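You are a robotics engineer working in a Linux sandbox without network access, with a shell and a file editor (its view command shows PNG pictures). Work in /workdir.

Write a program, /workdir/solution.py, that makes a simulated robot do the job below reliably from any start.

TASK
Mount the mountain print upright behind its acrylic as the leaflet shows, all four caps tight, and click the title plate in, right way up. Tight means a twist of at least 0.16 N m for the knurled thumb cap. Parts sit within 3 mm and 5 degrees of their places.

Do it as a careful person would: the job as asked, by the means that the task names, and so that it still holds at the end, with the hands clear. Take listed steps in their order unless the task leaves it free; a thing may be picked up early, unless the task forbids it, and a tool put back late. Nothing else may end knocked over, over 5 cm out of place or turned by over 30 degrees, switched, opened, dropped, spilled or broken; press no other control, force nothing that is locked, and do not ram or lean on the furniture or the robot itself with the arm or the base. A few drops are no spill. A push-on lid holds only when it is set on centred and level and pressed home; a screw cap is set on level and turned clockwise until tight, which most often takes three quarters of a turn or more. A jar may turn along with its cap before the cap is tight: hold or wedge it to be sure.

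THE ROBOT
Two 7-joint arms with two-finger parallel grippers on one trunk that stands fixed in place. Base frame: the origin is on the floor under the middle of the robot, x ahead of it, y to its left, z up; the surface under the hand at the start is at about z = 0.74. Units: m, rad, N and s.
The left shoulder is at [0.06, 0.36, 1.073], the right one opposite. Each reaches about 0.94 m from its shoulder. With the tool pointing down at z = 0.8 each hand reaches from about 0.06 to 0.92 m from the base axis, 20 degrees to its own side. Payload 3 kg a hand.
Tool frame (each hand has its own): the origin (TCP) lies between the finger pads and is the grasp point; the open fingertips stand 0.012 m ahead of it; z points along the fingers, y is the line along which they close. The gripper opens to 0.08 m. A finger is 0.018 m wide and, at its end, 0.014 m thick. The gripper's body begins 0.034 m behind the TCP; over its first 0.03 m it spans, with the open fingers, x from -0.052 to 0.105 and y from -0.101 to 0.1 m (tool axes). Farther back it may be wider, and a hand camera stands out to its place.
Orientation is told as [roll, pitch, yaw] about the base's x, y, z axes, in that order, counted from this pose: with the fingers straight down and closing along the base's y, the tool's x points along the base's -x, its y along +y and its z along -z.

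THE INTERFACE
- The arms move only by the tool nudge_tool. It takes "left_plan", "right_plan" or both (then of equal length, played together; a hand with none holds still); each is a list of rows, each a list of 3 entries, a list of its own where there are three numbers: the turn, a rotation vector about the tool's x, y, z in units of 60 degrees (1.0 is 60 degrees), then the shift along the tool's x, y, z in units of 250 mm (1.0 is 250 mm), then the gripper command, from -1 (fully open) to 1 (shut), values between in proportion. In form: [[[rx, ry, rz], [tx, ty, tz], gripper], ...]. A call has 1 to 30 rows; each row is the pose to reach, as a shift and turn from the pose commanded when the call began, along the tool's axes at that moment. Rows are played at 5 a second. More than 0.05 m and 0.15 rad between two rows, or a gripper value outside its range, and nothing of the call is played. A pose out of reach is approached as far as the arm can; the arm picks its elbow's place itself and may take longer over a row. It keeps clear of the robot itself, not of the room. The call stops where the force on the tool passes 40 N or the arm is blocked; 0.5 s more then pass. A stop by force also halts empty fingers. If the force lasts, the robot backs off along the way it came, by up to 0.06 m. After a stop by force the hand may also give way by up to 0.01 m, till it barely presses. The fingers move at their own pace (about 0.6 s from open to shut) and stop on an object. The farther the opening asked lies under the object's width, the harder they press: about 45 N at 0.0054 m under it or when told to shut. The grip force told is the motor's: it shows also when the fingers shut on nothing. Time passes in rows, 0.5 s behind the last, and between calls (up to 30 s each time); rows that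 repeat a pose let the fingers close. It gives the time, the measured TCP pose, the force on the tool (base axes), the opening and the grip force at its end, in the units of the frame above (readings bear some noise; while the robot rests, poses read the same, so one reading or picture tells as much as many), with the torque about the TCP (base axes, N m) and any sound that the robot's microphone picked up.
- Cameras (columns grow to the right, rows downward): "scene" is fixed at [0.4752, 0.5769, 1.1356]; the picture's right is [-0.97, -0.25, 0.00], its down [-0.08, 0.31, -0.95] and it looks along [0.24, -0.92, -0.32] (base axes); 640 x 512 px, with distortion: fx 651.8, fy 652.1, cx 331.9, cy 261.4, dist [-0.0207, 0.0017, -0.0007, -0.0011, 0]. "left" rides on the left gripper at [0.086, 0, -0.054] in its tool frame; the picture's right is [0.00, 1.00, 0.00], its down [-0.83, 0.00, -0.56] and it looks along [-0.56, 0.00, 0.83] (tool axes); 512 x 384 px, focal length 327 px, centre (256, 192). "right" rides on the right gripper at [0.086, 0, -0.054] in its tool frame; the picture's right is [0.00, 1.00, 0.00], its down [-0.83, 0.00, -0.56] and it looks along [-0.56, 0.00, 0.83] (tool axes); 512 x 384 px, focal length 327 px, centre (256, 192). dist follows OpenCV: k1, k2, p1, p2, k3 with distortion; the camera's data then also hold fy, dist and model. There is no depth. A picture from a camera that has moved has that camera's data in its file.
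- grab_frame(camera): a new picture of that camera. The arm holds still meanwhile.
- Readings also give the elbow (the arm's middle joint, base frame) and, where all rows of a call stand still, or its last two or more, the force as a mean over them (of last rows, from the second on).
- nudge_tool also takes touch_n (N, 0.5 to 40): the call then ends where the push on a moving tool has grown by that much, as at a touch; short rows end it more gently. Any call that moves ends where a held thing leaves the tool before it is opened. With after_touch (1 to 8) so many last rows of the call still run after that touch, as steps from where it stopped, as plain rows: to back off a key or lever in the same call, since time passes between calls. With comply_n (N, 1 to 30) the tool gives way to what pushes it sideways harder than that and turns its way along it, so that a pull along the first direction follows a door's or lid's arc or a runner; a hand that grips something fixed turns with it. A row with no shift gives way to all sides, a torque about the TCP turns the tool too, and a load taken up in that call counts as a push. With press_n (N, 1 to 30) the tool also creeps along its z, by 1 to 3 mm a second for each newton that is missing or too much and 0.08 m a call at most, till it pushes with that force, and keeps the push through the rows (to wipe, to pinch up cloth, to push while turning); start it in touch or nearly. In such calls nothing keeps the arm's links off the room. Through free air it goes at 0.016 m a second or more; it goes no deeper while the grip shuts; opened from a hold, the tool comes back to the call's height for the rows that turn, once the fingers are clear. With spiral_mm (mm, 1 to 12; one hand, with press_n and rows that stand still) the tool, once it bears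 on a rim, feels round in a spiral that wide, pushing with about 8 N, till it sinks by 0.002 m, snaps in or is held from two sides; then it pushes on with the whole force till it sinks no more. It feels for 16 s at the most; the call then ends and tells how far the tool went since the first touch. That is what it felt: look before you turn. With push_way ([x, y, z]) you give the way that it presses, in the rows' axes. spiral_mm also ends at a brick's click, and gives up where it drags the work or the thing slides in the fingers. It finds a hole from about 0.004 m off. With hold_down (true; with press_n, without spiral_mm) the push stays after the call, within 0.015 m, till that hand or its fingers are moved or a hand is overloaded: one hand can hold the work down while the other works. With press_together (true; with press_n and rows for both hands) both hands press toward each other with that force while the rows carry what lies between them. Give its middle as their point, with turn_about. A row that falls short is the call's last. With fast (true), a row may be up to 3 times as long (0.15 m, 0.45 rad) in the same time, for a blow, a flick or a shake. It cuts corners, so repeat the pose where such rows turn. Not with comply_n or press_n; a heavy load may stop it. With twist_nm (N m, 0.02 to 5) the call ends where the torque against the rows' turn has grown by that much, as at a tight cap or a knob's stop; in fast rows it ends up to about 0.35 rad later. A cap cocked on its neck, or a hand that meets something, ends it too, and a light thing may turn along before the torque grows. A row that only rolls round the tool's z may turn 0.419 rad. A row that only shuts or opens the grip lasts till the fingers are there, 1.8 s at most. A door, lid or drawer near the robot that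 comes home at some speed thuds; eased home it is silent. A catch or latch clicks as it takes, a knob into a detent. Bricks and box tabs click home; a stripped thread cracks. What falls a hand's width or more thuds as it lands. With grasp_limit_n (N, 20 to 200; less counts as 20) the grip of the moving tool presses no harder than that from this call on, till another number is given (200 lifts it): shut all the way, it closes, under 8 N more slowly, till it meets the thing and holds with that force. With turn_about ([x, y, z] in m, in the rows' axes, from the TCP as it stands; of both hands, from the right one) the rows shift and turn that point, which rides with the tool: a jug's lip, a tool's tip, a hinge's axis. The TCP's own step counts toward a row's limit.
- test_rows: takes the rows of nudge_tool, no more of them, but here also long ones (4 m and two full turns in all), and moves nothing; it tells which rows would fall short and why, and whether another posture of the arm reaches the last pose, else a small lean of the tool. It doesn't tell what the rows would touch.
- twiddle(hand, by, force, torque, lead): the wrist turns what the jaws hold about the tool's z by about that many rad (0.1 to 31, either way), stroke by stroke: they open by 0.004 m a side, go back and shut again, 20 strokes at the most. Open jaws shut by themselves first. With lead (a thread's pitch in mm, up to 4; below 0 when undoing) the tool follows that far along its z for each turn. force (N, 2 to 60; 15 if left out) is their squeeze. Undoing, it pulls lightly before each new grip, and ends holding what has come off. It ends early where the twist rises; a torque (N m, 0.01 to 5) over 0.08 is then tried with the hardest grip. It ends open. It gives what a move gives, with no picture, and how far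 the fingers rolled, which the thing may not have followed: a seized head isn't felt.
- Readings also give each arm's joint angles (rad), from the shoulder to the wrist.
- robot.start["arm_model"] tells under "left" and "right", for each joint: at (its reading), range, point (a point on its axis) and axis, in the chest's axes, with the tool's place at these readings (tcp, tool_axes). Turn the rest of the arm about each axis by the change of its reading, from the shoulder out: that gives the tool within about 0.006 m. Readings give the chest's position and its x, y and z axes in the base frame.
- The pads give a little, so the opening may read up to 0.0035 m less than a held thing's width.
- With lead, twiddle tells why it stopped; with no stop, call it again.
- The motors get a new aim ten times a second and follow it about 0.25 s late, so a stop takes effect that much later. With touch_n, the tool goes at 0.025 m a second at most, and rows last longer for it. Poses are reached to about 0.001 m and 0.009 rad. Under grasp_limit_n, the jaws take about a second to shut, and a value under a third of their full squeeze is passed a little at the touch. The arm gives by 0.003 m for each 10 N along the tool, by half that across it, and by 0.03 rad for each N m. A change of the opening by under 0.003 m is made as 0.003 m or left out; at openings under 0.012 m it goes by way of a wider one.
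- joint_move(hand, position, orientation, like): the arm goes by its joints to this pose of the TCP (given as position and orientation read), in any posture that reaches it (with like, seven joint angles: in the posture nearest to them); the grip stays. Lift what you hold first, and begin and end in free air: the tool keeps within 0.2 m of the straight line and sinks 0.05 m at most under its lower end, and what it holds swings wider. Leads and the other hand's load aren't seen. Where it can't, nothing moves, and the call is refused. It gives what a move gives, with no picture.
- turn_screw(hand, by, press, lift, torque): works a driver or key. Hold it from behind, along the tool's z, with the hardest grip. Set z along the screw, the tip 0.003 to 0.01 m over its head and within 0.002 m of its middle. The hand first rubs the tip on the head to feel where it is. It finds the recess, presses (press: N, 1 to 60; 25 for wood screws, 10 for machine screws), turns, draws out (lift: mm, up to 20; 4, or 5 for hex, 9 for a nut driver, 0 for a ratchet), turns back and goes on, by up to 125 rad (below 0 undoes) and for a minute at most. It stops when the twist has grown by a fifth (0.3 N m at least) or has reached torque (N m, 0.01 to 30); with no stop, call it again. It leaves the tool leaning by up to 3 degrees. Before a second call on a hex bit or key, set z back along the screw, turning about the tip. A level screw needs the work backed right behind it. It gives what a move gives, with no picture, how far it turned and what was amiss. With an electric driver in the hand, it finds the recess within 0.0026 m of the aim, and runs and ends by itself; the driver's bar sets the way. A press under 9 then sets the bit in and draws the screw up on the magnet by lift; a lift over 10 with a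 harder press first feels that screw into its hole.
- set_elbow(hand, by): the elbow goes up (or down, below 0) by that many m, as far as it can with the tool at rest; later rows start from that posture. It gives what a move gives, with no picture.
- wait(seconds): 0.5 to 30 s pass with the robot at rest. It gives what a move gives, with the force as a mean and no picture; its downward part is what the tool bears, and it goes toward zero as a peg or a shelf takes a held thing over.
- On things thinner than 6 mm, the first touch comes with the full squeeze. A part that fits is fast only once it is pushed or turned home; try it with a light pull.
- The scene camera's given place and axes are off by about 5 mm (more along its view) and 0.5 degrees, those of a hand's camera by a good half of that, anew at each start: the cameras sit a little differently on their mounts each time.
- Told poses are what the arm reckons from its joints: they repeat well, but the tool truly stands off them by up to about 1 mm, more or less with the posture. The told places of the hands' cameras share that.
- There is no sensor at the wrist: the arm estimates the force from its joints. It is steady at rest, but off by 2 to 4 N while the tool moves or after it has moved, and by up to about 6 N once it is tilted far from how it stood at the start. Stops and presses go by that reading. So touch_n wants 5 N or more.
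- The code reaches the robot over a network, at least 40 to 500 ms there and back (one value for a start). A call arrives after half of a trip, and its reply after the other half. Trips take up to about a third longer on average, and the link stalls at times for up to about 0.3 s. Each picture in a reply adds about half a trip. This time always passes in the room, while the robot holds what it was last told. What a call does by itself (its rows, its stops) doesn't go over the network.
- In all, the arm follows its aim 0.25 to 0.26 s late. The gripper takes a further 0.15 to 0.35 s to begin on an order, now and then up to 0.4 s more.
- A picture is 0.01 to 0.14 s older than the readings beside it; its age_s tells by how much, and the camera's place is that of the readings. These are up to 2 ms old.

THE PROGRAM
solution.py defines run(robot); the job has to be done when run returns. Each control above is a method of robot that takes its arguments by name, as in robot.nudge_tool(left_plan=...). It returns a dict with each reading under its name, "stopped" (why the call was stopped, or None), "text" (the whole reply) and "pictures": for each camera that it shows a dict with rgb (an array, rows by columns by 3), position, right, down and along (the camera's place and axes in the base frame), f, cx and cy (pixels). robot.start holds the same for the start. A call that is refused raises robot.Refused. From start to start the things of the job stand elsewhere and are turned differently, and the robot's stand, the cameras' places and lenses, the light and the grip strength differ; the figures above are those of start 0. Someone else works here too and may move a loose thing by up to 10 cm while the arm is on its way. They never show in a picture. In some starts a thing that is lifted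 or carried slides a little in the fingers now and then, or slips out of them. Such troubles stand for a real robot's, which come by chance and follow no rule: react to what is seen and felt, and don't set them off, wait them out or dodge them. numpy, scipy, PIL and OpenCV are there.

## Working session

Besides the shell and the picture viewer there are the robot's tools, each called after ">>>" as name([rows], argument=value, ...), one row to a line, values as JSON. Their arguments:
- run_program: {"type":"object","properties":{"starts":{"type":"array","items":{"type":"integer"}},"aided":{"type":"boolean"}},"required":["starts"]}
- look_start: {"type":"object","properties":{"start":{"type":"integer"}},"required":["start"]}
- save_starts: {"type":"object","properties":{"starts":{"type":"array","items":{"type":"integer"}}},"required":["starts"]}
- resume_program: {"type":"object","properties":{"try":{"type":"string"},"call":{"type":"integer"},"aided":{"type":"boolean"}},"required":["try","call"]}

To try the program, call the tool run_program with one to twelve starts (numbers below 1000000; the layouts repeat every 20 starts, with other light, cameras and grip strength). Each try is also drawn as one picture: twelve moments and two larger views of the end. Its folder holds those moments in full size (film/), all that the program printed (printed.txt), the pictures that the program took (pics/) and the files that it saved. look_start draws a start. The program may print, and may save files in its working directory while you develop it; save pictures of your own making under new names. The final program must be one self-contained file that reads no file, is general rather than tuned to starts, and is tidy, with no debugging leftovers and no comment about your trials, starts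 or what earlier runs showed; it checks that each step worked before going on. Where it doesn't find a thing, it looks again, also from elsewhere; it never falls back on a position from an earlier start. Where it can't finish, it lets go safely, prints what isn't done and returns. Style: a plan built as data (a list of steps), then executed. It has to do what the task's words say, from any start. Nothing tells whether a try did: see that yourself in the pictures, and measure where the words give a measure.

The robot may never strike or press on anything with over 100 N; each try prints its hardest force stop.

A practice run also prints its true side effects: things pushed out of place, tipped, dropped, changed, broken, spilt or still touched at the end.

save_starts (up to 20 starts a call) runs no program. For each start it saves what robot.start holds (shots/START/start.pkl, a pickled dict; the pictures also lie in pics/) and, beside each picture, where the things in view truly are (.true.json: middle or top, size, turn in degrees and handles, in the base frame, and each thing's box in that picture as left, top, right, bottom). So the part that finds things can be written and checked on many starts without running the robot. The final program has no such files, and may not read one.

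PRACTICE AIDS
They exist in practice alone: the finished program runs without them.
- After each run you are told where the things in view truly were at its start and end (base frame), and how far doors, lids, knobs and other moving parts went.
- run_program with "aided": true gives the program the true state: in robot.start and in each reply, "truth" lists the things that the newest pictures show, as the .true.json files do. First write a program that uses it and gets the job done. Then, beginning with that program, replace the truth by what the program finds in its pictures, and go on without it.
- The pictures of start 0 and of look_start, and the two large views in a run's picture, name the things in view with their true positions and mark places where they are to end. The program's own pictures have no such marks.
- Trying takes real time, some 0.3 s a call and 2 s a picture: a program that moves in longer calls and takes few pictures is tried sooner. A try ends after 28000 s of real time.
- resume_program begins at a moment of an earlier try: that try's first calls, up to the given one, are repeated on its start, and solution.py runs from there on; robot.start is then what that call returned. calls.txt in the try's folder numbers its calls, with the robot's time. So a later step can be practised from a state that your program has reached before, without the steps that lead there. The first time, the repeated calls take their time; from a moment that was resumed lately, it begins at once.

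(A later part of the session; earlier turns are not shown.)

```bash
cd /workdir && wc -l src/*.py && cat mk.sh && cat src/a_geometry.py src/b_camera.py src/c_arm.py
```

```text
   128 src/a_geometry.py
   229 src/b_camera.py
   278 src/c_arm.py
    84 src/d_shapes.py
   115 src/e_search.py
   162 src/f_bench.py
   206 src/g_finders.py
   232 src/h_hands.py
   193 src/i_parts.py
   171 src/j_studs.py
   218 src/k_sheets.py
   101 src/l_title.py
    79 src/m_plan.py
  2196 total
#!/bin/bash
cat /workdir/src/*.py /workdir/dev/dbg.py /workdir/dev/quick.py /workdir/dev/$1.py > /workdir/solution.py
"""Assemble the stand-off frame: barrels, print, acrylic, caps, title plate."""
import heapq
import math

import cv2
import numpy as np
from scipy.spatial import ConvexHull
from scipy.spatial.transform import Rotation

# ---------------------------------------------------------------------------
# Sizes of the kit (m). The panel's frame has its origin in the middle of the
# top face, x toward the top of the picture and y to the picture's left.
# ---------------------------------------------------------------------------
PANEL_HALF = (0.110, 0.115)
PANEL_THICK = 0.018
STUDS = ((0.080, 0.080), (0.080, -0.080), (-0.040, 0.080), (-0.040, -0.080))
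STUD_RADIUS, STUD_HEIGHT = 0.003, 0.034
TITLE_HOLES = ((-0.085, 0.025), (-0.085, -0.025))
TITLE_HOLE_RADIUS = 0.0025
MAT, TABLE = -PANEL_THICK, -PANEL_THICK - 0.009
BOARD_MIDDLE, BOARD_HALF = (-0.020, 0.0), (0.165, 0.430)
SHEET_HALF, SHEET_THICK = (0.075, 0.095), 0.003
SHEET_HOLE_RADIUS = 0.0038
SHEET_SEAT = (0.020, 0.0)
RESTS, REST_HALF, REST_TOP = (0.030, 0.290), 0.040, MAT + 0.025
BARREL_RADIUS, BARREL_HEIGHT, BORE_RADIUS = 0.009, 0.020, 0.0033
CAP_RADIUS, CAP_HEIGHT = 0.0125, 0.013
TITLE_HALF, TITLE_HEIGHT, TITLE_PINS = (0.011, 0.036), 0.0099, 0.007
TITLE_SEAT = (-0.085, 0.0)
LABEL_HALF, LABEL_RISE = (0.008, 0.033), 0.0007
STACK_TOP = BARREL_HEIGHT + 2 * SHEET_THICK
SHEETS = ("print", "acrylic")

UP = np.array([0.0, 0.0, 1.0])
FINGERS_DOWN = np.diag([-1.0, 1.0, -1.0])
FINGER_TIP = 0.012
FULL_OPENING = 0.080
rad = math.radians


class Trouble(Exception):
    """A step cannot be finished."""


class Mishap(Trouble):
    """A part has slipped or is not where it was seen; the step can be begun again."""


class NoRoom(Trouble):
    """The hand cannot get at a place."""


def unit(vector):
    vector = np.asarray(vector, float)
    return vector / np.linalg.norm(vector)


def turn(vector):
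    """Rotation matrix of a rotation vector."""
    return cv2.Rodrigues(np.asarray(vector, float))[0]


def turn_vector(matrix):
    return Rotation.from_matrix(matrix).as_rotvec()


def about_x(degrees):
    return turn([rad(degrees), 0, 0])


def about_y(degrees):
    return turn([0, rad(degrees), 0])


def about_z(degrees):
    return turn([0, 0, rad(degrees)])


def pose(position=(0, 0, 0), axes=np.eye(3)):
    """4 x 4 transform from a position and a rotation matrix."""
    frame = np.eye(4)
    frame[:3, :3], frame[:3, 3] = axes, position
    return frame


def inverse(frame):
    return pose(-frame[:3, :3].T @ frame[:3, 3], frame[:3, :3].T)


def apply(frame, points):
    return np.asarray(points, float) @ frame[:3, :3].T + frame[:3, 3]


def shifted(frame, shift):
    return pose(frame[:3, 3] + shift, frame[:3, :3])


def varied(frame, change):
    """The frame moved by change[:3] and turned by change[3:], both along its own axes."""
    return frame @ pose(change[:3], turn(change[3:]))


def distance(one, other):
    return float(np.linalg.norm(one[:3, 3] - other[:3, 3]))


def angle_between(one, other):
    """Degrees between two directions."""
    return math.degrees(math.acos(np.clip(unit(one) @ unit(other), -1, 1)))


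def heading(frame):
    """Degrees by which the frame's x axis is turned about the vertical."""
    return math.degrees(math.atan2(frame[1, 0], frame[0, 0]))


def wrapped(degrees):
    return (degrees + 180) % 360 - 180


def swing(start, end):
    """The smallest rotation that takes one direction to another."""
    axis = np.cross(start, end)
    if np.linalg.norm(axis) < 1e-9:
        return np.eye(3)
    return turn(unit(axis) * rad(angle_between(start, end)))


# ---------------------------------------------------------------------------
# Pictures, and fitting the outlines of known shapes to them
# ---------------------------------------------------------------------------
CAMERA_IN_TOOL = pose([0.086, 0, -0.054],
                      np.array([[0, 1, 0], [-0.8269, 0, -0.5624], [-0.5624, 0, 0.8269]]).T)
LIGHT = (0.33, 0.34, 0.33)
WOOD = (1.0, -1.0, 0.0)
NOT_WOOD = (-0.7, 0.0, 0.7)
GOLD = (0.5, 0.5, -0.3)
ANY_COLOUR = (0.0, 0.0, 0.0)


class Mount:
    """How a hand camera truly sits, relative to where it is said to sit."""

    def __init__(self):
        self.error = np.eye(4)


class View:
    """One picture of a hand camera."""

    def __init__(self, picture, mount, opening):
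        axes = np.array([picture["right"], picture["down"], picture["along"]], float).T
        self.told = pose(picture["position"], Rotation.from_matrix(axes).as_matrix())
        self.mount = mount
        self.focal = picture["f"]
        self.centre = np.array([picture["cx"], picture["cy"]]) - 0.5
        self.rgb = np.asarray(picture["rgb"], np.float32)[:, :, :3]
        self.smooth = cv2.GaussianBlur(self.rgb, (0, 0), 0.7)
        self.free = self._free_of_fingers(opening)

    @property
    def camera(self):
        return self.told @ self.mount.error

    @property
    def tool(self):
        return self.told @ inverse(CAMERA_IN_TOOL)

    def _free_of_fingers(self, opening):
        free = np.zeros(self.rgb.shape[:2], np.uint8)
        free[2:-2, 2:-2] = 1
        to_camera = inverse(CAMERA_IN_TOOL @ self.mount.error)
        sections = ((0.0125, 0, 0.0145), (-0.007, 0, 0.0185), (-0.034, -0.001, 0.028))
        for side in (-1, 1):
            for pair in (sections[:2], sections[1:]):
                corners = [(x, side * (opening / 2 + y), z) for z, *ys in pair for y in ys for x in (-0.0095, 0.0095)]
                hull = cv2.convexHull(np.rint(self.pixels(apply(to_camera, corners))).astype(np.int32))
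                cv2.fillConvexPoly(free, hull, 0)
                cv2.polylines(free, [hull], True, 0, 7)
        return free

    def pixels(self, in_camera):
        depth = np.maximum(in_camera[..., 2:], 1e-3)
        return in_camera[..., :2] / depth * self.focal + self.centre

    def project(self, points):
        return self.pixels(apply(inverse(self.camera), points))

    def on_plane(self, pixel, point, normal=UP):
        """Where the ray through a pixel meets a plane."""
        ray = self.camera[:3, :3] @ np.append((np.asarray(pixel) - self.centre) / self.focal, 1.0)
        eye = self.camera[:3, 3]
        return eye + ray * ((point - eye) @ normal) / (ray @ normal)

    def sample(self, pixels, image=None, method=cv2.INTER_LINEAR):
        """Values of the picture at an array of pixel places with two leading axes."""
        places = np.clip(pixels, -1e4, 1e4).astype(np.float32)
        return cv2.remap(self.smooth if image is None else image, places[..., 0], places[..., 1], method)

    def shows(self, pixels):
        """Which pixel places are in the picture and not behind a finger."""
        column, row = np.rint(np.clip(pixels, -1, 1e4)).astype(int).reshape(-1, 2).T
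        height, width = self.free.shape
        seen = self.free[np.clip(row, 0, height - 1), np.clip(column, 0, width - 1)] > 0
        return seen.reshape(pixels.shape[:-1])

    def flatten(self, frame, xs, ys, image=None):
        """The picture laid onto a grid in the frame's x-y plane, and which cells it shows."""
        grid = np.stack(np.broadcast_arrays(xs[:, None], ys[None, :], 0.0), -1)
        pixels = self.project(apply(frame, grid))
        return self.sample(pixels, image), self.shows(pixels)


def edge_points(points, outward, colour, along):
    """Rows of an outline: point, outward direction, edge direction, colour mix that is higher inside."""
    points = np.asarray(points, float)
    return np.hstack([points] + [np.broadcast_to(np.asarray(v, float), points.shape) for v in (outward, along, colour)])


def segment(start, end, outward, colour, count):
    start, end = np.asarray(start, float), np.asarray(end, float)
    return edge_points(np.linspace(start, end, count), outward, colour, unit(end - start))


def ring(middle, radius, colour, count):
    """A level circle."""
    angles = np.linspace(0, 2 * math.pi, count, endpoint=False)
    outward = np.c_[np.cos(angles), np.sin(angles), np.zeros(count)]
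    return edge_points(np.asarray(middle) + radius * outward, outward, colour, np.cross(UP, outward))


def rectangle(half, height, colour, spacing, trim=0.0):
    """The four sides of a level rectangle, without the last `trim` at the corners."""
    sides = []
    for axis in (0, 1):
        for sign in (-1, 1):
            outward, along = np.eye(3)[axis] * sign, np.eye(3)[1 - axis]
            middle, reach = outward * half[axis] + UP * height, half[1 - axis] - trim
            count = int(2 * reach / spacing) + 2
            sides.append(segment(middle - along * reach, middle + along * reach, outward, colour, count))
    return np.vstack(sides)


def flanks(middle, radius, low, high, eye, colour, count):
    """The two straight silhouette lines of an upright cylinder."""
    toward = np.append(eye[:2] - middle, 0.0)
    across = np.cross(UP, unit(toward))
    lean = min(radius / np.linalg.norm(toward), 0.99)
    lines = []
    for sign in (-1, 1):
        outward = sign * across * math.sqrt(1 - lean ** 2) + unit(toward) * lean
        foot = np.append(middle, 0.0) + outward * radius
        lines.append(segment(foot + UP * low, foot + UP * high, outward, colour, count))
    return np.vstack(lines)


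def facing(outline, eye):
    """How squarely the wall under each outline point faces the eye (below 0: turned away)."""
    sight = eye - outline[:, :3]
    return np.sum(sight * outline[:, 3:6], axis=1) / np.linalg.norm(sight, axis=1)


def behind(points, eye, frame, half):
    """Which points are hidden from the eye by a flat rectangle in the frame's x-y plane."""
    points, eye = apply(inverse(frame), points), apply(inverse(frame), eye)
    crosses = points[:, 2] * eye[2] < 0
    share = points[:, 2:] / np.where(crosses, points[:, 2] - eye[2], 1.0)[:, None]
    return crosses & np.all(np.abs(points + (eye - points) * share)[:, :2] < half, axis=1)


def edge_normals(view, to_camera, outline):
    """Pixel places of outline points, and the outward normals there."""
    pixels = view.pixels(apply(to_camera, outline[:, :3]))
    along = view.pixels(apply(to_camera, outline[:, :3] + 1e-4 * outline[:, 6:9])) - pixels
    outward = view.pixels(apply(to_camera, outline[:, :3] + 1e-4 * outline[:, 3:6])) - pixels
    normals = np.c_[-along[:, 1], along[:, 0]] / (np.linalg.norm(along, axis=1, keepdims=True) + 1e-12)
    return pixels, normals * np.where(np.sum(normals * outward, axis=1) < 0, -1, 1)[:, None]


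def edge_steps(view, pixels, normals, colours, offsets):
    """Strength of the expected colour step at several offsets along each normal."""
    places = pixels[:, None] + normals[:, None] * offsets[None, :, None]
    half_step = 0.5 * normals[:, None]
    step = view.sample(places - half_step, method=cv2.INTER_CUBIC) - view.sample(places + half_step, method=cv2.INTER_CUBIC)
    signed = np.einsum("nkc,nc->nk", step, colours)
    unsigned = np.linalg.norm(step, axis=2) / math.sqrt(3)
    return np.where(np.any(colours != 0, axis=1)[:, None], signed, unsigned) * view.shows(places)


class Match:
    """Edges found in one view near an outline that is laid into it."""

    def __init__(self, view, to_camera, outline, reach, least=2.0):
        self.view = view
        pixels, normals = edge_normals(view, to_camera, outline)
        seen = view.shows(pixels) & (apply(to_camera, outline[:, :3])[:, 2] > 0.02)
        self.expected = int(seen.sum())
        self.points, self.normals, self.found = np.zeros((0, 3)), np.zeros((0, 2)), np.zeros((0, 2))
        self.weights = np.zeros(0)
        if not self.expected:
            return
        outline, pixels, normals = outline[seen], pixels[seen], normals[seen]
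        offsets = np.arange(-reach - 0.5, reach + 0.51, 0.5)
        steps = edge_steps(view, pixels, normals, outline[:, 9:], offsets)
        before, here, after = steps[:, :-2], steps[:, 1:-1], steps[:, 2:]
        peaks = np.where((here >= before) & (here > after) & (here > least), here, 0.0)
        best = np.argmax(np.sqrt(peaks) * np.exp(-0.5 * (offsets[1:-1] / reach) ** 2), axis=1)
        pick = np.arange(len(best)), best
        bend = np.minimum(before[pick] - 2 * here[pick] + after[pick], -1e-6)
        offset = offsets[1:-1][best] + 0.25 * (before[pick] - after[pick]) / bend
        good = peaks[pick] > 0
        self.points, self.normals = outline[good, :3], normals[good]
        self.found = (pixels + normals * offset[:, None])[good]
        self.weights = np.minimum(1.0, peaks[pick][good] / (4 * least))

    def misses(self, to_camera):
        """Pixels by which the outline is off the found edges."""
        return np.sum((self.view.pixels(apply(to_camera, self.points)) - self.found) * self.normals, axis=1)


def solve(views, placed, spread, outline_of, reaches, least=2.0):
    """Adjust parameters, each with a prior spread, until an outline lies on the edges of all views.

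    placed(parameters, index) gives the shape's frame in that view's camera frame.
    Returns the parameters and, per view, the share of the outline that lies on an edge.
    """
    spread = np.asarray(spread, float)
    values, free = np.zeros(len(spread)), np.flatnonzero(spread)

    def misses(trial):
        return np.concatenate([match.misses(placed(trial, i)) for i, match in enumerate(matches)])

    for reach in reaches:
        frames = [placed(values, i) for i in range(len(views))]
        matches = [Match(view, frame, outline_of(inverse(frame)[:3, 3]), reach, least) for view, frame in zip(views, frames)]
        trust = np.concatenate([match.weights for match in matches])
        error = misses(values)
        slope = np.array([(misses(values + 1e-6 * np.eye(len(values))[k]) - error) / 1e-6 for k in free]).T
        slope = slope.reshape(len(error), len(free))
        change = np.zeros(len(free))
        for scale in (reach, reach / 2, reach / 4, reach / 5, reach / 5):
            weight = trust / (1 + ((error + slope @ change) / scale) ** 2) ** 2 / 0.5 ** 2
            normal = slope.T @ (slope * weight[:, None]) + np.diag(spread[free] ** -2.0)
            change = -np.linalg.solve(normal, slope.T @ (weight * error) + values[free] / spread[free] ** 2)
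        values[free] += change
    shares = [np.sum(match.weights * (np.abs(match.misses(placed(values, i))) < 0.8)) / max(match.expected, 8)
              for i, match in enumerate(matches)]
    return values, shares


def fit(views, frame, spread, outline_of, reaches=(6, 3, 2, 2), least=2.0):
    """Refine a shape's frame; spread tells how far it may shift and turn along its own axes."""
    to_cameras = [inverse(view.camera) for view in views]
    change, shares = solve(views, lambda values, i: to_cameras[i] @ varied(frame, values), spread, outline_of, reaches, least)
    return varied(frame, change), float(np.mean(shares))


# ---------------------------------------------------------------------------
# The arms
# ---------------------------------------------------------------------------
SHOULDER = np.array([0.06, 0.36, 1.073])
WRIST_BACK, WRIST_ASIDE, WRIST_REACH = 0.207, 0.088, 0.719
WRIST_MIDDLE, WRIST_ROOM = 45, 150
ARM_RADIUS, ELBOW_ROOM = 0.075, 0.08
SHUT = 0.0


def hand_axes(yaw, lean=0.0):
    """Fingers down, turned by yaw, then leant about the closing line (above 0: the camera rises)."""
    return about_z(yaw) @ about_y(lean) @ FINGERS_DOWN


def camera_pose(eye, target):
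    """The tool pose that puts the hand camera at eye, looking at target with a level horizon."""
    along = unit(np.asarray(target) - eye)
    right = unit(np.cross(UP, along))
    return pose(eye, np.c_[right, np.cross(along, right), along]) @ inverse(CAMERA_IN_TOOL)


def looking_at(target, axes, span):
    """The tool pose with these axes whose camera has the target in mid-picture, span away."""
    return pose(target - axes @ apply(CAMERA_IN_TOOL, [0, 0, span]), axes)


class Linkage:
    """An arm's joints, for choosing among the postures that reach a pose."""

    def __init__(self, model, chest):
        self.rest, self.limits = np.array(model["at"]), np.array(model["range"])
        self.easy = np.array([0, 0.3, 0, 2.0, 0, 0.85, self.limits[6].mean()])
        self.points = np.array(model["point"]) + chest
        self.axes = np.array([unit(axis) for axis in model["axis"]])
        self.tool = pose(np.array(model["tcp"]) + chest, np.array(model["tool_axes"]).T)

    def forward(self, joints):
        """The tool's pose, and a point on each joint's axis with its direction."""
        frame, points, axes = np.eye(4), [], []
        for point, axis, angle in zip(self.points, self.axes, joints - self.rest):
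            points.append(apply(frame, point))
            axes.append(frame[:3, :3] @ axis)
            turned = turn(axis * angle)
            frame = frame @ pose(point - turned @ point, turned)
        return frame @ self.tool, np.array(points), np.array(axes)

    def slopes(self, joints):
        tool, points, axes = self.forward(joints)
        return tool, np.vstack([np.cross(axes, tool[:3, 3] - points).T, 0.3 * axes.T])

    def toward(self, joints, target):
        """The nearby joint angles that reach a pose, or come closest to it."""
        for _ in range(4):
            tool, slopes = self.slopes(joints)
            error = np.r_[(target - tool)[:3, 3], 0.3 * turn_vector(target[:3, :3] @ tool[:3, :3].T)]
            joints = joints + slopes.T @ np.linalg.solve(slopes @ slopes.T + 2e-4 * np.eye(6), error)
        return joints

    def swings(self, joints, target):
        """Postures for the same pose, with the elbow swung to either side."""
        postures = [joints]
        for side in (-1, 1):
            here, way = joints, side * np.linalg.svd(self.slopes(joints)[1])[2][-1]
            for _ in range(20):
                idle = np.linalg.svd(self.slopes(here)[1])[2][-1]
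                way = idle * np.sign(idle @ way)
                here = self.toward(here + 0.12 * way, target)
                postures.append(here)
        return postures

    def spare(self, joints):
        """The least angle that is left before a joint's limit."""
        return float(np.min(np.minimum(joints - self.limits[:, 0], self.limits[:, 1] - joints)))

    def elbow_room(self, joints, corner):
        """The gap between the arm and a rack that stands behind and to the right of a corner."""
        _, points, axes = self.forward(joints)
        spine = np.vstack([np.linspace(points[1], points[2], 8), points[3] + np.outer((-0.06, 0, 0.06), axes[3])])
        return float(np.linalg.norm(np.maximum(spine[:, :2] - corner[:2], 0), axis=1).min()) - ARM_RADIUS

    def margin(self, postures, corner):
        """The least elbow room while the joints turn evenly from posture to posture, less any deep sag of the hand."""
        path = [joints for pair in zip(postures, postures[1:]) for joints in np.linspace(*pair, 9)]
        heights = [self.forward(joints)[0][2, 3] for joints in path]
        sag = min(heights[0], heights[-1]) - min(heights)
        return min([ELBOW_ROOM / 2] + [self.elbow_room(joints, corner) for joints in path]) - max(0.0, sag - 0.015)


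class Arm:
    """One arm with its gripper and hand camera."""

    def __init__(self, robot, side):
        self.robot, self.side = robot, side
        self.mirror = 1 if side == "right" else -1
        self.shoulder = SHOULDER * [1, -self.mirror, 1]
        self.mount = Mount()
        self.linkage = Linkage(robot.start["arm_model"][side], np.array(robot.start["chest position"]))
        self.read(robot.start)
        self.asked = min(self.opening, FULL_OPENING)

    def read(self, reply):
        def reading(name):
            return np.array(reply[f"{self.side}_{name}"], float)

        axes = Rotation.from_euler("xyz", reading("orientation")).as_matrix() @ FINGERS_DOWN
        self.tool = self.aim = pose(reading("position"), axes)
        self.opening = float(reading("gripper_width"))
        self.force, self.moment = reading("force"), reading("moment")
        self.joints = reading("joint angles")
        self.heard = reply.get("heard") or ""
        if "left the tool" in (reply["stopped"] or ""):
            raise Mishap("a part slipped out of the fingers")
        return reply["stopped"]

    def bearing(self, point):
        """Degrees at which a point lies, seen from the shoulder."""
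        x, y = (point - self.shoulder)[:2]
        return math.degrees(math.atan2(y, x))

    def stretch(self, tool):
        """How far the wrist has to be from the shoulder for this pose."""
        flange = tool[:3, 3] - WRIST_BACK * tool[:3, 2] - self.shoulder
        along = flange @ tool[:3, 2]
        return math.hypot(np.linalg.norm(flange - along * tool[:3, 2]) - WRIST_ASIDE, along)

    def winding(self, tool):
        """The hand's lean as a rotation vector, and its yaw counted from the middle of the wrist's range."""
        lean = swing(-UP, tool[:3, 2])
        yaw = heading(lean.T @ tool[:3, :3] @ FINGERS_DOWN)
        return turn_vector(lean), wrapped(yaw - self.bearing(tool[:3, 3]) - self.mirror * WRIST_MIDDLE)

    def within_range(self, tool):
        return self.stretch(tool) < WRIST_REACH and abs(self.winding(tool)[1]) < WRIST_ROOM

    def line(self, start, end, step=0.03, twist=0.11):
        """Poses along a straight line; the hand turns the way round that the wrist has room for."""
        ends = []
        for tool in (start, end):
            lean, wound = self.winding(tool)
            ends.append(np.r_[tool[:3, 3], lean, rad(wound + self.bearing(tool[:3, 3]) + self.mirror * WRIST_MIDDLE)])
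        change = ends[1] - ends[0]
        if np.linalg.norm(turn_vector(start[:3, :3].T @ end[:3, :3])) < 0.3:
            change[6] = rad(wrapped(math.degrees(change[6])))
        count = max(1, math.ceil(np.linalg.norm(change[:3]) / step), math.ceil(np.linalg.norm(change[3:]) / twist))
        states = [ends[0] + change * k / count for k in range(1, count + 1)]
        return [pose(s[:3], turn(s[3:6]) @ turn(UP * s[6]) @ FINGERS_DOWN) for s in states]

    def route(self, waypoints, step=0.03, twist=0.11):
        """Poses from where the tool stands through all waypoints."""
        return [tool for start, end in zip([self.tool] + waypoints, waypoints) for tool in self.line(start, end, step, twist)]

    def _plan(self, poses, openings=None):
        back = inverse(self.aim)
        grips = np.clip(1 - 2 * np.broadcast_to(self.asked if openings is None else openings, len(poses)) / FULL_OPENING, -1, 1)
        rows = [[(turn_vector((back @ tool)[:3, :3]) / rad(60)).tolist(), ((back @ tool)[:3, 3] / 0.25).tolist(), float(grip)]
                for tool, grip in zip(poses, grips)]
        return {f"{self.side}_plan": rows}

    def play(self, poses, opening=None, **options):
        """Run through poses, counted from the last aim, with one opening or one for each.

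        Returns why the arm stopped, or None.
        """
        openings = np.broadcast_to(self.asked if opening is None else opening, len(poses))
        self.asked = float(openings[-1])
        for first in range(0, len(poses), 30):
            part = poses[first:first + 30]
            stopped = self.read(self.robot.nudge_tool(**self._plan(part, openings[first:first + 30]), **options))
            if stopped:
                return stopped
            if "press_n" not in options and "comply_n" not in options:
                self.aim = part[-1]
        return None

    def move(self, *waypoints, opening=None, step=0.03, twist=0.11, **options):
        """Go from where the tool is measured to stand. Returns why the arm stopped, or None."""
        self.aim = self.tool
        poses = self.route(list(waypoints), step, twist)
        return self.play(poses + poses[-1:], opening, **options)

    def go(self, *waypoints, opening=None, step=0.03, twist=0.11):
        """Move through free air; after a stop, go on slowly toward the last waypoints."""
        waypoints = list(waypoints)
        for _ in range(3):
            start = self.tool
            stopped = self.move(*waypoints, opening=opening, step=step, twist=twist)
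            if not stopped:
                return
            detours = [distance(a, self.tool) + distance(self.tool, b) - distance(a, b)
                       for a, b in zip([start] + waypoints, waypoints)]
            waypoints, step, twist = waypoints[int(np.argmin(detours)):], step / 2, twist / 2
        raise Trouble(f"the {self.side} arm was stopped: {stopped}")

    def joints_after(self, joints, target):
        """Joint angles after a straight move from a posture to a pose."""
        for tool in self.line(self.linkage.forward(joints)[0], target, 0.06, 0.2):
            joints = self.linkage.toward(joints, tool)
        return joints

    def posture(self, target, corner):
        """Joint angles for a pose, with the elbow high but well clear of the rack at a corner."""
        linkage = self.linkage

        def price(angles):
            return (30 * max(0.0, ELBOW_ROOM - linkage.elbow_room(angles, corner)) + 3 * max(0.0, 0.3 - linkage.spare(angles))
                    + 0.1 * angles[2] ** 2 - 3 * linkage.forward(angles)[1][3, 2])

        return min(linkage.swings(self.joints_after(linkage.easy, target), target), key=price)

    def reaches(self, above, target, corner):
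        """Whether the joints allow a pose, and the straight way from there to another."""
        joints = self.posture(above, corner)
        for tool in [above] + self.line(above, target):
            joints = self.linkage.toward(joints, tool)
            if self.linkage.spare(joints) < 0.08 or distance(self.linkage.forward(joints)[0], tool) > 0.001:
                return False
        return self.linkage.elbow_room(joints, corner) > ELBOW_ROOM / 2

    def follows(self, waypoints, corner):
        """Whether the arm can go through waypoints as it stands, without swinging its elbow first."""
        joints, least = self.joints, min(ELBOW_ROOM / 2, self.linkage.elbow_room(self.joints, corner) - 0.005)
        for tool in self.route(waypoints):
            joints = self.linkage.toward(joints, tool)
            if self.linkage.spare(joints) < 0.05 or self.linkage.elbow_room(joints, corner) < least:
                return False
        return True

    def swing_to(self, target, corner):
        """Go to a pose in free air by the joints, with the elbow clear on the way and at the end."""
        def margin(stages):
            return self.linkage.margin([self.joints] + [joints for _, joints in stages], corner)

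        stages = [(target, self.posture(target, corner))]
        if margin(stages) < ELBOW_ROOM / 2:
            stops = [(tool, joints) for tool in (self.tool, target)
                     for joints in self.linkage.swings(self.joints_after(self.joints, tool), tool)[::2]]
            stages = max([stages] + [[stop] + stages for stop in stops if self.linkage.spare(stop[1]) > 0.1], key=margin)
            debug('DETOUR', len(stages), margin(stages))
        for tool, joints in stages:
            orientation = Rotation.from_matrix(tool[:3, :3] @ FINGERS_DOWN).as_euler("xyz")
            try:
                stopped = self.read(self.robot.joint_move(hand=self.side, position=tool[:3, 3].tolist(),
                                                          orientation=orientation.tolist(), like=joints.tolist()))
            except self.robot.Refused as refusal:
                debug('REFUSED', refusal)
                stopped = self.move(tool)
            if stopped:
                raise Mishap(f"the {self.side} arm was stopped on its way")

    def settle(self, target, tolerance=0.0003):
        """Take out the small error that a move leaves."""
        for _ in range(3):
            error = inverse(self.tool) @ target
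            if np.linalg.norm(error[:3, 3]) < tolerance and np.linalg.norm(turn_vector(error[:3, :3])) < 10 * tolerance:
                return
            self.move(target)

    def grip(self, opening, **options):
        """Move only the fingers."""
        self.play([self.aim] * 3, opening, **options)

    def twiddle(self, angle, pitch):
        """Roll the held part about the tool's z, stroke by stroke, following a thread. Returns the angle that is left."""
        reply = self.robot.twiddle(hand=self.side, by=angle, force=15, lead=math.copysign(1000 * pitch, angle))
        stopped = self.read(reply)
        self.asked = self.opening
        debug('   twiddle', round(angle, 1), reply.get('fingers rolled'), reply.get('strokes'), round(self.winding(self.tool)[1]), (stopped or '')[:60])
        return 0.0 if stopped else angle - reply["fingers rolled"]

    def holds(self, width):
        return -min(0.0045, width / 2) < self.opening - width < 0.002

    def look(self):
        picture = self.robot.grab_frame(camera=self.side)["pictures"][self.side]
        return View(picture, self.mount, self.opening)
```

```bash
cd /workdir && cat src/h_hands.py src/i_parts.py
```

```text
# ---------------------------------------------------------------------------
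# Getting about, looking and choosing poses
# ---------------------------------------------------------------------------
FARTHEST_PANEL = (0.78, -0.32, WORK_HEIGHT)
RACK_CORNER = (-0.635, -0.218, 0.0)
TRAVEL_HEIGHT, CARRY_HEIGHT = 0.12, 0.07
WANTED_ROOM = 0.005
TOUCH = 7
OVERVIEWS = ((0.58, -0.36), (0.58, -0.10), (0.55, -0.60), (0.40, -0.36), (0.50, 0.12), (0.38, -0.08))
CALIBRATION_VIEWS = ((0, 10, 0.29), (-70, 0, 0.23), (0, 0, 0.20), (80, 0, 0.23), (160, 25, 0.28))
SURVEY = ((-0.15, -0.33), (0.03, -0.30), (-0.15, -0.10), (-0.15, 0.13), (0.05, 0.16), (0.05, 0.37), (-0.13, 0.39))
WIDER_SURVEY = ((-0.25, 0.42), (-0.25, 0.15), (-0.25, -0.12), (-0.25, -0.38), (-0.05, -0.47), (0.09, -0.17),
                (0.0, 0.0), (0.12, 0.25), (0.02, 0.50))
WATCH_POSTS = ((0.08, 0.27, 0.16), (0.0, 0.27, 0.23), (0.02, 0.19, 0.28))
PARKING = {"left": pose((0.30, 0.20, 1.10), hand_axes(20)), "right": pose((0.50, -0.45, 1.05), hand_axes(0))}


class Hands:
    """The two arms at the bench. The right one works; the left one lends its camera and fetches what only it can reach."""

    def __init__(self, robot):
        self.right, self.left = Arm(robot, "right"), Arm(robot, "left")
        self.arm, self.load = self.right, None
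        self.bench, self.watch_posts = None, []

    @property
    def panel(self):
        return self.bench.panel if self.bench else pose(FARTHEST_PANEL)

    @property
    def rack(self):
        """The near corner of the shelf rack that stands beside the right elbow."""
        return apply(self.panel, RACK_CORNER)

    def raised(self, tool):
        return shifted(tool, UP * max(0.0, self.panel[2, 3] + TRAVEL_HEIGHT - tool[2, 3]))

    def travel(self, target, opening=None, step=0.03):
        """Go up, across and down to a pose."""
        arm = self.arm
        if np.linalg.norm((target - arm.tool)[:2, 3]) > 0.012 or np.linalg.norm((target - arm.tool)[:3, :3]) > 0.15:
            if distance(arm.tool, self.raised(arm.tool)) > 0.005:
                arm.go(self.raised(arm.tool), step=step)
            arm.swing_to(self.raised(target), self.rack)
        arm.go(target, opening=opening, step=step)

    def carry(self, target):
        """Take a held part to a pose, low and around the loose sheets, so that a slip would do little harm."""
        arm, bench = self.arm, self.bench
        start, end = (shifted(tool, UP * max(0.0, self.panel[2, 3] + CARRY_HEIGHT - tool[2, 3])) for tool in (arm.tool, target))
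        (x, y, z), (_, last_y, _) = apply(inverse(self.panel), [start[:3, 3], end[:3, 3]])
        lane, gate = -PANEL_HALF[0], math.copysign(min(abs(y), PANEL_HALF[1] + 0.03), y)
        routes = [[start] + [pose(bench.point(*corner, z), start[:3, :3]) for corner in corners] + [end]
                  for corners in ([], [(x, gate)], [(lane, y), (lane, gate)], [(lane, y), (lane, last_y)])]
        sheets = [part.block() for part in bench.loose if part.kind in SHEETS]

        def price(route):
            legs = [np.linspace(a[:3, 3], b[:3, 3], 20) for a, b in zip(route, route[1:])]
            over = [np.mean([min([1.0] + [sheet.beside(point) for sheet in sheets]) < 0.015 for point in leg]) for leg in legs]
            return sum(np.linalg.norm(leg[-1] - leg[0]) * (1 + 20 * share) for leg, share in zip(legs, over))

        route = min(routes, key=price) + [target]
        if arm.follows(route, self.rack) and min(bench.clearance(tool, arm.opening) for tool in arm.route(route[:-1])[1:]) > -0.001:
            arm.go(*route, step=0.02)
        else:
            debug('HIGH CARRY')
            self.travel(target, step=0.02)

    def park(self, arm):
        if distance(arm.tool, self.raised(arm.tool)) > 0.005:
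            arm.go(self.raised(arm.tool))
        if distance(arm.tool, PARKING[arm.side]) > 0.02:
            arm.swing_to(PARKING[arm.side], self.rack)

    def work_with(self, arm):
        """Make one arm the working one, with the other out of its way."""
        self.park(self.left if arm is self.right else self.right)
        self.arm = arm

    def strain(self, tool):
        """A price for poses near the end of the arm's reach or the wrist's range, and for turning the hand."""
        wound = self.arm.winding(tool)[1]
        return (max(0.0, self.arm.stretch(tool) - 0.69) / 0.015 + max(0.0, abs(wound) - 115) / 30
                + abs(wound - self.arm.winding(self.arm.tool)[1]) / 360)

    def choose(self, options, opening, but=None, least_room=0.0003):
        """The best of (price, pose) options that the arm reaches from above with room for the hand, or None."""
        queue = [(price + self.strain(tool), False, index) for index, (price, tool) in enumerate(options) if self.arm.within_range(tool)]
        heapq.heapify(queue)
        trials = 60
        while queue and trials:
            price, has_room, index = heapq.heappop(queue)
            tool = options[index][1]
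            if has_room:
                trials -= 1
                if self.arm.reaches(self.raised(tool), tool, self.rack):
                    return tool
            else:
                room = self.bench.clearance(tool, opening, but)
                if room > least_room:
                    heapq.heappush(queue, (price + 4 * max(0.0, 1 - room / WANTED_ROOM), True, index))
        return None

    def look_at(self, point, span, but=None, yaw=0, opening=FULL_OPENING):
        """A picture of a point from the steepest side on which nothing hides it."""
        options = []
        for turned in range(-90, 181, 30):
            for lean in (0, 12, 24):
                tool = looking_at(point, hand_axes(turned, lean), span)
                eye = apply(tool, CAMERA_IN_TOOL[:3, 3])
                rim = point + ring(np.zeros(3), 0.011, ANY_COLOUR, 6)[:, :3]
                hidden = np.mean([self.bench.hidden(place, eye, but) for place in rim]) if self.arm.within_range(tool) else 1
                options.append((abs(wrapped(turned - yaw)) / 90 + abs(lean - 12) / 24 + 6 * hidden, tool))
        tool = self.choose(options, opening, least_room=0.012)
        if tool is None:
            return None
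        self.travel(tool, opening)
        return self.arm.look()

    def survey_view(self, x, y):
        tool = looking_at(self.bench.point(x, y, MAT), hand_axes(0, 8), 0.29)
        for _ in range(20):
            if self.arm.stretch(tool) > WRIST_REACH - 0.02:
                tool = shifted(tool, 0.01 * unit(self.arm.shoulder - tool[:3, 3]) * [1, 1, 0])
        self.travel(tool, FULL_OPENING, step=0.04)
        return self.arm.look()

    def panel_view(self, yaw, lean, span):
        self.travel(looking_at(self.bench.point(-0.03, 0), hand_axes(yaw, lean), span), FULL_OPENING)
        return self.arm.look()

    def find_bench(self):
        """Find the panel, and learn from several sides where it is and how the camera sits."""
        for x, y in OVERVIEWS:
            self.travel(pose((x, y, WORK_HEIGHT + 0.36), hand_axes(0, 12)), FULL_OPENING)
            found = find_panel(self.arm.look())
            if found:
                break
        else:
            raise Trouble("the panel was not found")
        self.bench, views = Bench(*found), []
        for view in CALIBRATION_VIEWS:
            views.append(self.panel_view(*view))
            self.bench.panel, shares = calibrate(views, self.bench.panel, [0.008] * 3 + [0, 0, 0.03])
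        if np.median(shares) < 0.6:
            raise Trouble("the panel was not seen clearly enough to work on")
        rise = self.feel_height(self.bench.frame(-0.03, 0)) - self.bench.panel[2, 3]
        if abs(rise) > 0.008:
            raise Trouble("the panel is not where it was seen")
        self.arm.mount.error[:3, 3] -= rise * CAMERA_IN_TOOL[2, :3]
        self.bench.panel, _ = calibrate(views, shifted(self.bench.panel, UP * rise), [0.004, 0.004, 0, 0, 0, 0.02])

    def watch(self):
        """Pictures of the panel from the left hand's camera."""
        views = []
        for place in self.watch_posts:
            self.left.swing_to(place, self.rack)
            self.left.settle(place, 0.001)
            views.append(self.left.look())
        return views

    def brief_left(self):
        """Learn how the left camera sits, at the places from which it will watch the sheets."""
        target = self.bench.point(*SHEET_SEAT, STUD_HEIGHT)
        self.watch_posts = []
        for post in WATCH_POSTS:
            eye = self.bench.point(*post)
            while self.left.stretch(camera_pose(eye, target)) > WRIST_REACH - 0.02:
                eye += 0.005 * unit(self.left.shoulder - eye)
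            self.watch_posts.append(camera_pose(eye, target))
        self.survey_view(*SURVEY[1])
        _, shares = calibrate(self.watch(), self.bench.panel, [0] * 6)
        debug('left', np.array(shares))
        if np.median(shares) < 0.5:
            raise Mishap("the left camera does not see the panel clearly")

    def refresh_panel(self):
        """Measure the panel again; it has a little play on the board."""
        views = [self.panel_view(*view) for view in (CALIBRATION_VIEWS[0], CALIBRATION_VIEWS[-1])]
        covers = [pose((*SHEET_SEAT, STACK_TOP))] + [inverse(self.panel) @ part.frame for part in self.bench.sheets()]
        panel, share = fit(views, self.panel, [0.003, 0.003, 0, 0, 0, 0.02], lambda eye: covered_panel_outline(eye, covers), (10, 6, 3, 2, 2))
        debug('refresh', (panel - self.bench.panel)[:2, 3] * 1000, round(heading(panel) - heading(self.bench.panel), 2), round(share, 2))
        if share < 0.5:
            raise Trouble("the panel is no longer where it was")
        self.bench.panel = panel

    def feel_height(self, place, above=0.012):
        """The height of the surface at a place, felt with the shut fingers."""
        tips = pose(place[:3, 3] + UP * FINGER_TIP, hand_axes(heading(place)))
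        self.travel(shifted(tips, UP * above), SHUT)
        if not self.arm.move(shifted(tips, -UP * 0.012), step=0.002, touch_n=TOUCH):
            raise Trouble("the fingers met nothing where a surface should be")
        height = self.arm.tool[2, 3] - FINGER_TIP
        self.arm.move(shifted(tips, UP * above))
        return height

    def take_stock(self):
        """Note where the sheets and the small parts lie."""
        views = [self.survey_view(x, y) for x, y in SURVEY]

        def blueness_on(side):
            rests = self.bench.on_rests(side)
            return blueness(min(views, key=lambda view: np.linalg.norm(view.project(rests[:3, 3]) - view.centre)), rests)

        sides = sorted((1, -1), key=blueness_on, reverse=True)
        self.bench.loose = [Sheet(kind, self.bench.on_rests(side), side) for kind, side in zip(SHEETS, sides)]
        for view in views:
            observe(self.bench, view)

    def locate(self, kind, near):
        """A loose part of this kind, freshly seen from close by."""
        places = iter(SURVEY + WIDER_SURVEY)
        for _ in range(40):
            part = self.bench.nearest(kind, near)
            if part is None:
                place = next(places, None)
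                if place is None:
                    break
                observe(self.bench, self.survey_view(*place))
                continue
            for yaw in (0, 90):
                view = self.look_at(part.point + UP * 0.008, 0.19, part, yaw)
                if view is not None:
                    observe(self.bench, view)
                    seen = self.bench.nearest(kind, part.point, 0.03)
                    if seen is not None and seen is not part:
                        return seen
            if part in self.bench.loose:
                self.bench.loose.remove(part)
        raise Trouble(f"no loose {kind} was found")


# ---------------------------------------------------------------------------
# Taking small parts and putting them down
# ---------------------------------------------------------------------------
HOVER = 0.035
TITLE_BITE = 0.0065
TITLE_REST_HEIGHT, TITLE_REST_ROLL = 0.0145, 34


class Load:
    """A part between the pads: its frame in the tool's, and its width along the closing line."""

    def __init__(self, kind, frame, width):
        self.kind, self.frame, self.width = kind, frame, width


def pad_depth(lean):
    """How far the lowest corner of a leaning pad is under the TCP."""
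    return FINGER_TIP * math.cos(rad(lean)) + 0.009 * abs(math.sin(rad(lean)))


def upright_grasps(part, leans):
    """Ways to take a standing barrel or cap by its wall."""
    length = Part.SIZES[part.kind][1]
    options = []
    for yaw in range(-180, 180, 15):
        for lean in leans:
            height = max(length - 0.003, pad_depth(lean) + 0.003) - length / 2
            for aside in (0, -0.003, 0.003) if part.kind == "barrel" else (0,):
                back = (height - length / 4) * math.tan(rad(lean))
                place = part.point + UP * height + about_z(yaw) @ [aside + back, 0, 0]
                options.append((abs(lean) / 15 + abs(aside) / 0.004, pose(place, hand_axes(yaw, lean))))
    return options


def lying_grasps(part):
    """Ways to take a lying barrel across its wall; those that allow standing it up come first."""
    pad = np.array([(x, 0, z) for x in np.linspace(-0.009, 0.009, 19) for z in np.linspace(-0.006, FINGER_TIP, 19)])
    options = []
    for yaw in math.degrees(math.atan2(part.frame[1, 2], part.frame[0, 2])) + np.array([0, 180]):
        for lean in (-24, -20, -10, 0, 10, 20, 30, 40, 45):
            axes = hand_axes(yaw, lean)
            points = pad @ axes.T
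            touching = points[np.abs(points[:, 2] - points[:, 2].min() - (BARREL_RADIUS - 0.0025)) < 0.001]
            price = 0 if lean < -15 else 0.5 if lean > 35 else 5 + abs(lean) / 30
            options.append((price, pose(part.point - touching.mean(axis=0), axes)))
    return options


def title_grasps(part, yaws):
    """Ways to take the title plate: by its ends with yaws of 0 and 180, by its long sides with 90 and -90."""
    options = []
    for yaw in yaws:
        for lean in (0, -10, 10, -20, 20, -35, 35):
            height = pad_depth(lean) - TITLE_BITE
            place = UP * height + about_z(yaw) @ [(height + TITLE_BITE / 2) * math.tan(rad(lean)), 0, 0]
            options.append((abs(lean) / 10, part.frame @ pose(place, hand_axes(yaw, lean))))
    return options


def sight(view, part):
    """Where a part is, by a picture from just above it."""
    if part.kind == "title":
        frame, share = fit([view], part.frame, [0.002, 0.002, 0, 0, 0, 0.03], label_outline, (8, 4, 3, 2))
    elif part.upright:
        frame, share = fit([view], part.frame, LEVEL_SHIFT, TOP_OUTLINES[part.kind], (8, 4, 3, 2))
    else:
        frame, share = fit([view], part.frame, [0, 0.002, 0.002, 0.02, 0, 0], barrel_outline, (8, 4, 3, 2), 1.2)
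    debug('   sight', (frame - part.frame)[:3, 3] * 1000, round(share, 2))
    if share < (0.55 if part.upright else 0.25):
        raise Mishap(f"the {part.kind} is not where it was seen")
    return frame


def way_out(bench, part):
    """A small step away from whatever stands right beside a part."""
    steps = [np.zeros(3)] + list(ring(np.zeros(3), 0.006, ANY_COLOUR, 8)[:, :3])
    blocks = bench.obstacles(part)
    top = part.point + UP * BARREL_HEIGHT / 2
    return max(steps, key=lambda step: min([0.016] + [block.gaps(top + step) for block in blocks]))


def choose_grasp(hands, part, options, width):
    """A grasp and the opening to approach it with."""
    for spare in (0.016, 0.008):
        opening = min(width + spare, FULL_OPENING)
        grasp = hands.choose(options, opening, part)
        if grasp is not None:
            return grasp, opening
    raise NoRoom(f"there is no room to grasp a {part.kind}")


def take(hands, part, options, width):
    """Grasp a loose part and lift it."""
    arm, bench = hands.arm, hands.bench
    grasp, opening = choose_grasp(hands, part, options, width)
    hover = shifted(grasp, UP * HOVER)
    hands.travel(hover, opening)
    arm.settle(hover, 0.001)
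    frame = sight(arm.look(), part)
    grasp, part.frame = frame @ inverse(part.frame) @ grasp, frame
    if arm.move(shifted(grasp, UP * (HOVER - 0.005)), grasp, step=0.006, touch_n=TOUCH + 3):
        raise Mishap(f"the fingers met something on the way to the {part.kind}")
    arm.settle(grasp)
    arm.grip(SHUT, grasp_limit_n=200)
    if not arm.holds(width):
        raise Mishap(f"the fingers did not close properly on the {part.kind}")
    hands.load = Load(part.kind, inverse(arm.tool) @ frame, width)
    hands.load.frame[1, 3] = 0
    bench.loose.remove(part)
    arm.move(shifted(hover, way_out(bench, part) * (part.kind != "title")), step=0.008)
    check_load(hands)


def check_load(hands):
    if not hands.arm.holds(hands.load.width):
        raise Mishap(f"the {hands.load.kind} slipped out of the fingers")


def measure_load(hands, view):
    """See how the part sits between the pads, in case it has slid."""
    load = hands.load
    check_load(hands)
    outline_of = {"barrel": barrel_outline, "cap": held_cap_outline, "title": label_outline}[load.kind]
    expected = view.tool @ load.frame
    along_pads = pose(expected[:3, 3], view.tool[:3, :3])
    to_camera, offset = inverse(view.camera), inverse(along_pads) @ expected
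    best = 0.0
    for slide in (0.0, 0.003, 0.006):
        start = varied(along_pads, [0, 0, slide, 0, 0, 0])
        change, shares = solve([view], lambda values, _: to_camera @ varied(start, values) @ offset,
                               [0.001, 0.0005, 0.002, 0, 0.08, 0], outline_of, (12, 8, 5, 3, 2, 2))
        if shares[0] > best + 0.05:
            best, seen = shares[0], varied(start, change) @ offset
    if best < 0.5:
        debug('   in hand unseen', best)
        raise Mishap(f"the {load.kind} does not sit properly in the fingers")
    debug('   in hand', (inverse(view.tool) @ seen - load.frame)[:3, 3] * 1000, round(angle_between(seen[:3, 2], expected[:3, 2]), 1), round(best, 2))
    if distance(seen, expected) > 0.0018 or angle_between(seen[:3, 2], expected[:3, 2]) > (1.5 if load.kind == "title" else 4):
        debug('   SLID')
        load.frame = inverse(view.tool) @ seen
        load.frame[1, 3] = 0


def let_go(hands, way=UP):
    arm = hands.arm
    opening, hands.load = min(arm.opening + 0.013, FULL_OPENING), None
    arm.grip(opening)
    arm.move(shifted(arm.tool, way * HOVER), step=0.012)


def placings(target, held, yaws=range(-180, 180, 15)):
    """Poses that bring a held part to the target frame, turned about the vertical."""
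    return [(0.0, shifted(pose(axes=about_z(yaw)) @ pose(axes=target[:3, :3]) @ inverse(held), target[:3, 3])) for yaw in yaws]


def lean_price(tool):
    """Steep hands are the easiest on the wrist, and forward ones bring it near its straight pose."""
    return angle_between(tool[:3, 2], -UP) / 40 + 2 * max(0.0, tool[0, 2])


def stances(load):
    """Ways to leave a held part on a spot, as (price, pose of the tool relative to the spot)."""
    if load.kind == "title":
        rests = [pose(UP * TITLE_REST_HEIGHT, about_y(-TITLE_REST_ROLL) @ about_z(end)) for end in (0, 180)]
        return [(lean_price(tool), tool) for rest in rests for _, tool in placings(rest, load.frame, (0, -30, 30))]
    radius, length = Part.SIZES[load.kind]
    axis = load.frame[:3, 2] * (1 if load.frame[2, 2] < 0 else -1)
    held = pose(load.frame[:3, 3], np.c_[np.cross([0, 1, 0], axis), [0, 1, 0], axis])
    options = []
    for price, tilt in ((0, 0), (1, 12), (1, -12), (2, 24), (2, -24), (9, 90), (9, -90)):
        rise = length / 2 * math.cos(rad(tilt)) + radius * abs(math.sin(rad(tilt))) + 0.001
        options += [(price + lean_price(tool), tool) for _, tool in placings(pose(UP * rise, about_y(tilt)), held, range(-180, 180, 30))]
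    return options


def put_down(hands):
    """Set the held part on a free spot of the mat, upright if the hand has room for that."""
    arm, bench, load = hands.arm, hands.bench, hands.load
    spots = [bench.point(x, y, MAT) for x in np.arange(-0.15, -0.05, 0.02) for y in np.arange(-0.37, 0.40, 0.03)]
    blocks = bench.obstacles() + [bench.plinth]
    wanted = 0.065 if load.kind == "title" else 0.05
    prices = [np.linalg.norm((spot - arm.tool[:3, 3])[:2]) / 0.2 - 80 * min([wanted] + [block.beside(spot) for block in blocks])
              for spot in spots]
    options = [(price + prices[index], shifted(tool, spots[index])) for index in np.argsort(prices)[:10] for price, tool in stances(load)]
    tool = hands.choose(options, min(load.width + 0.012, FULL_OPENING), least_room=0.002)
    if tool is None:
        raise NoRoom(f"there is no room to put a {load.kind} down")
    hands.carry(shifted(tool, UP * 0.02))
    arm.move(tool, step=0.005, touch_n=TOUCH)
    bench.loose.append(Part(load.kind, pose((arm.tool @ load.frame)[:3, 3])))
    let_go(hands)
```

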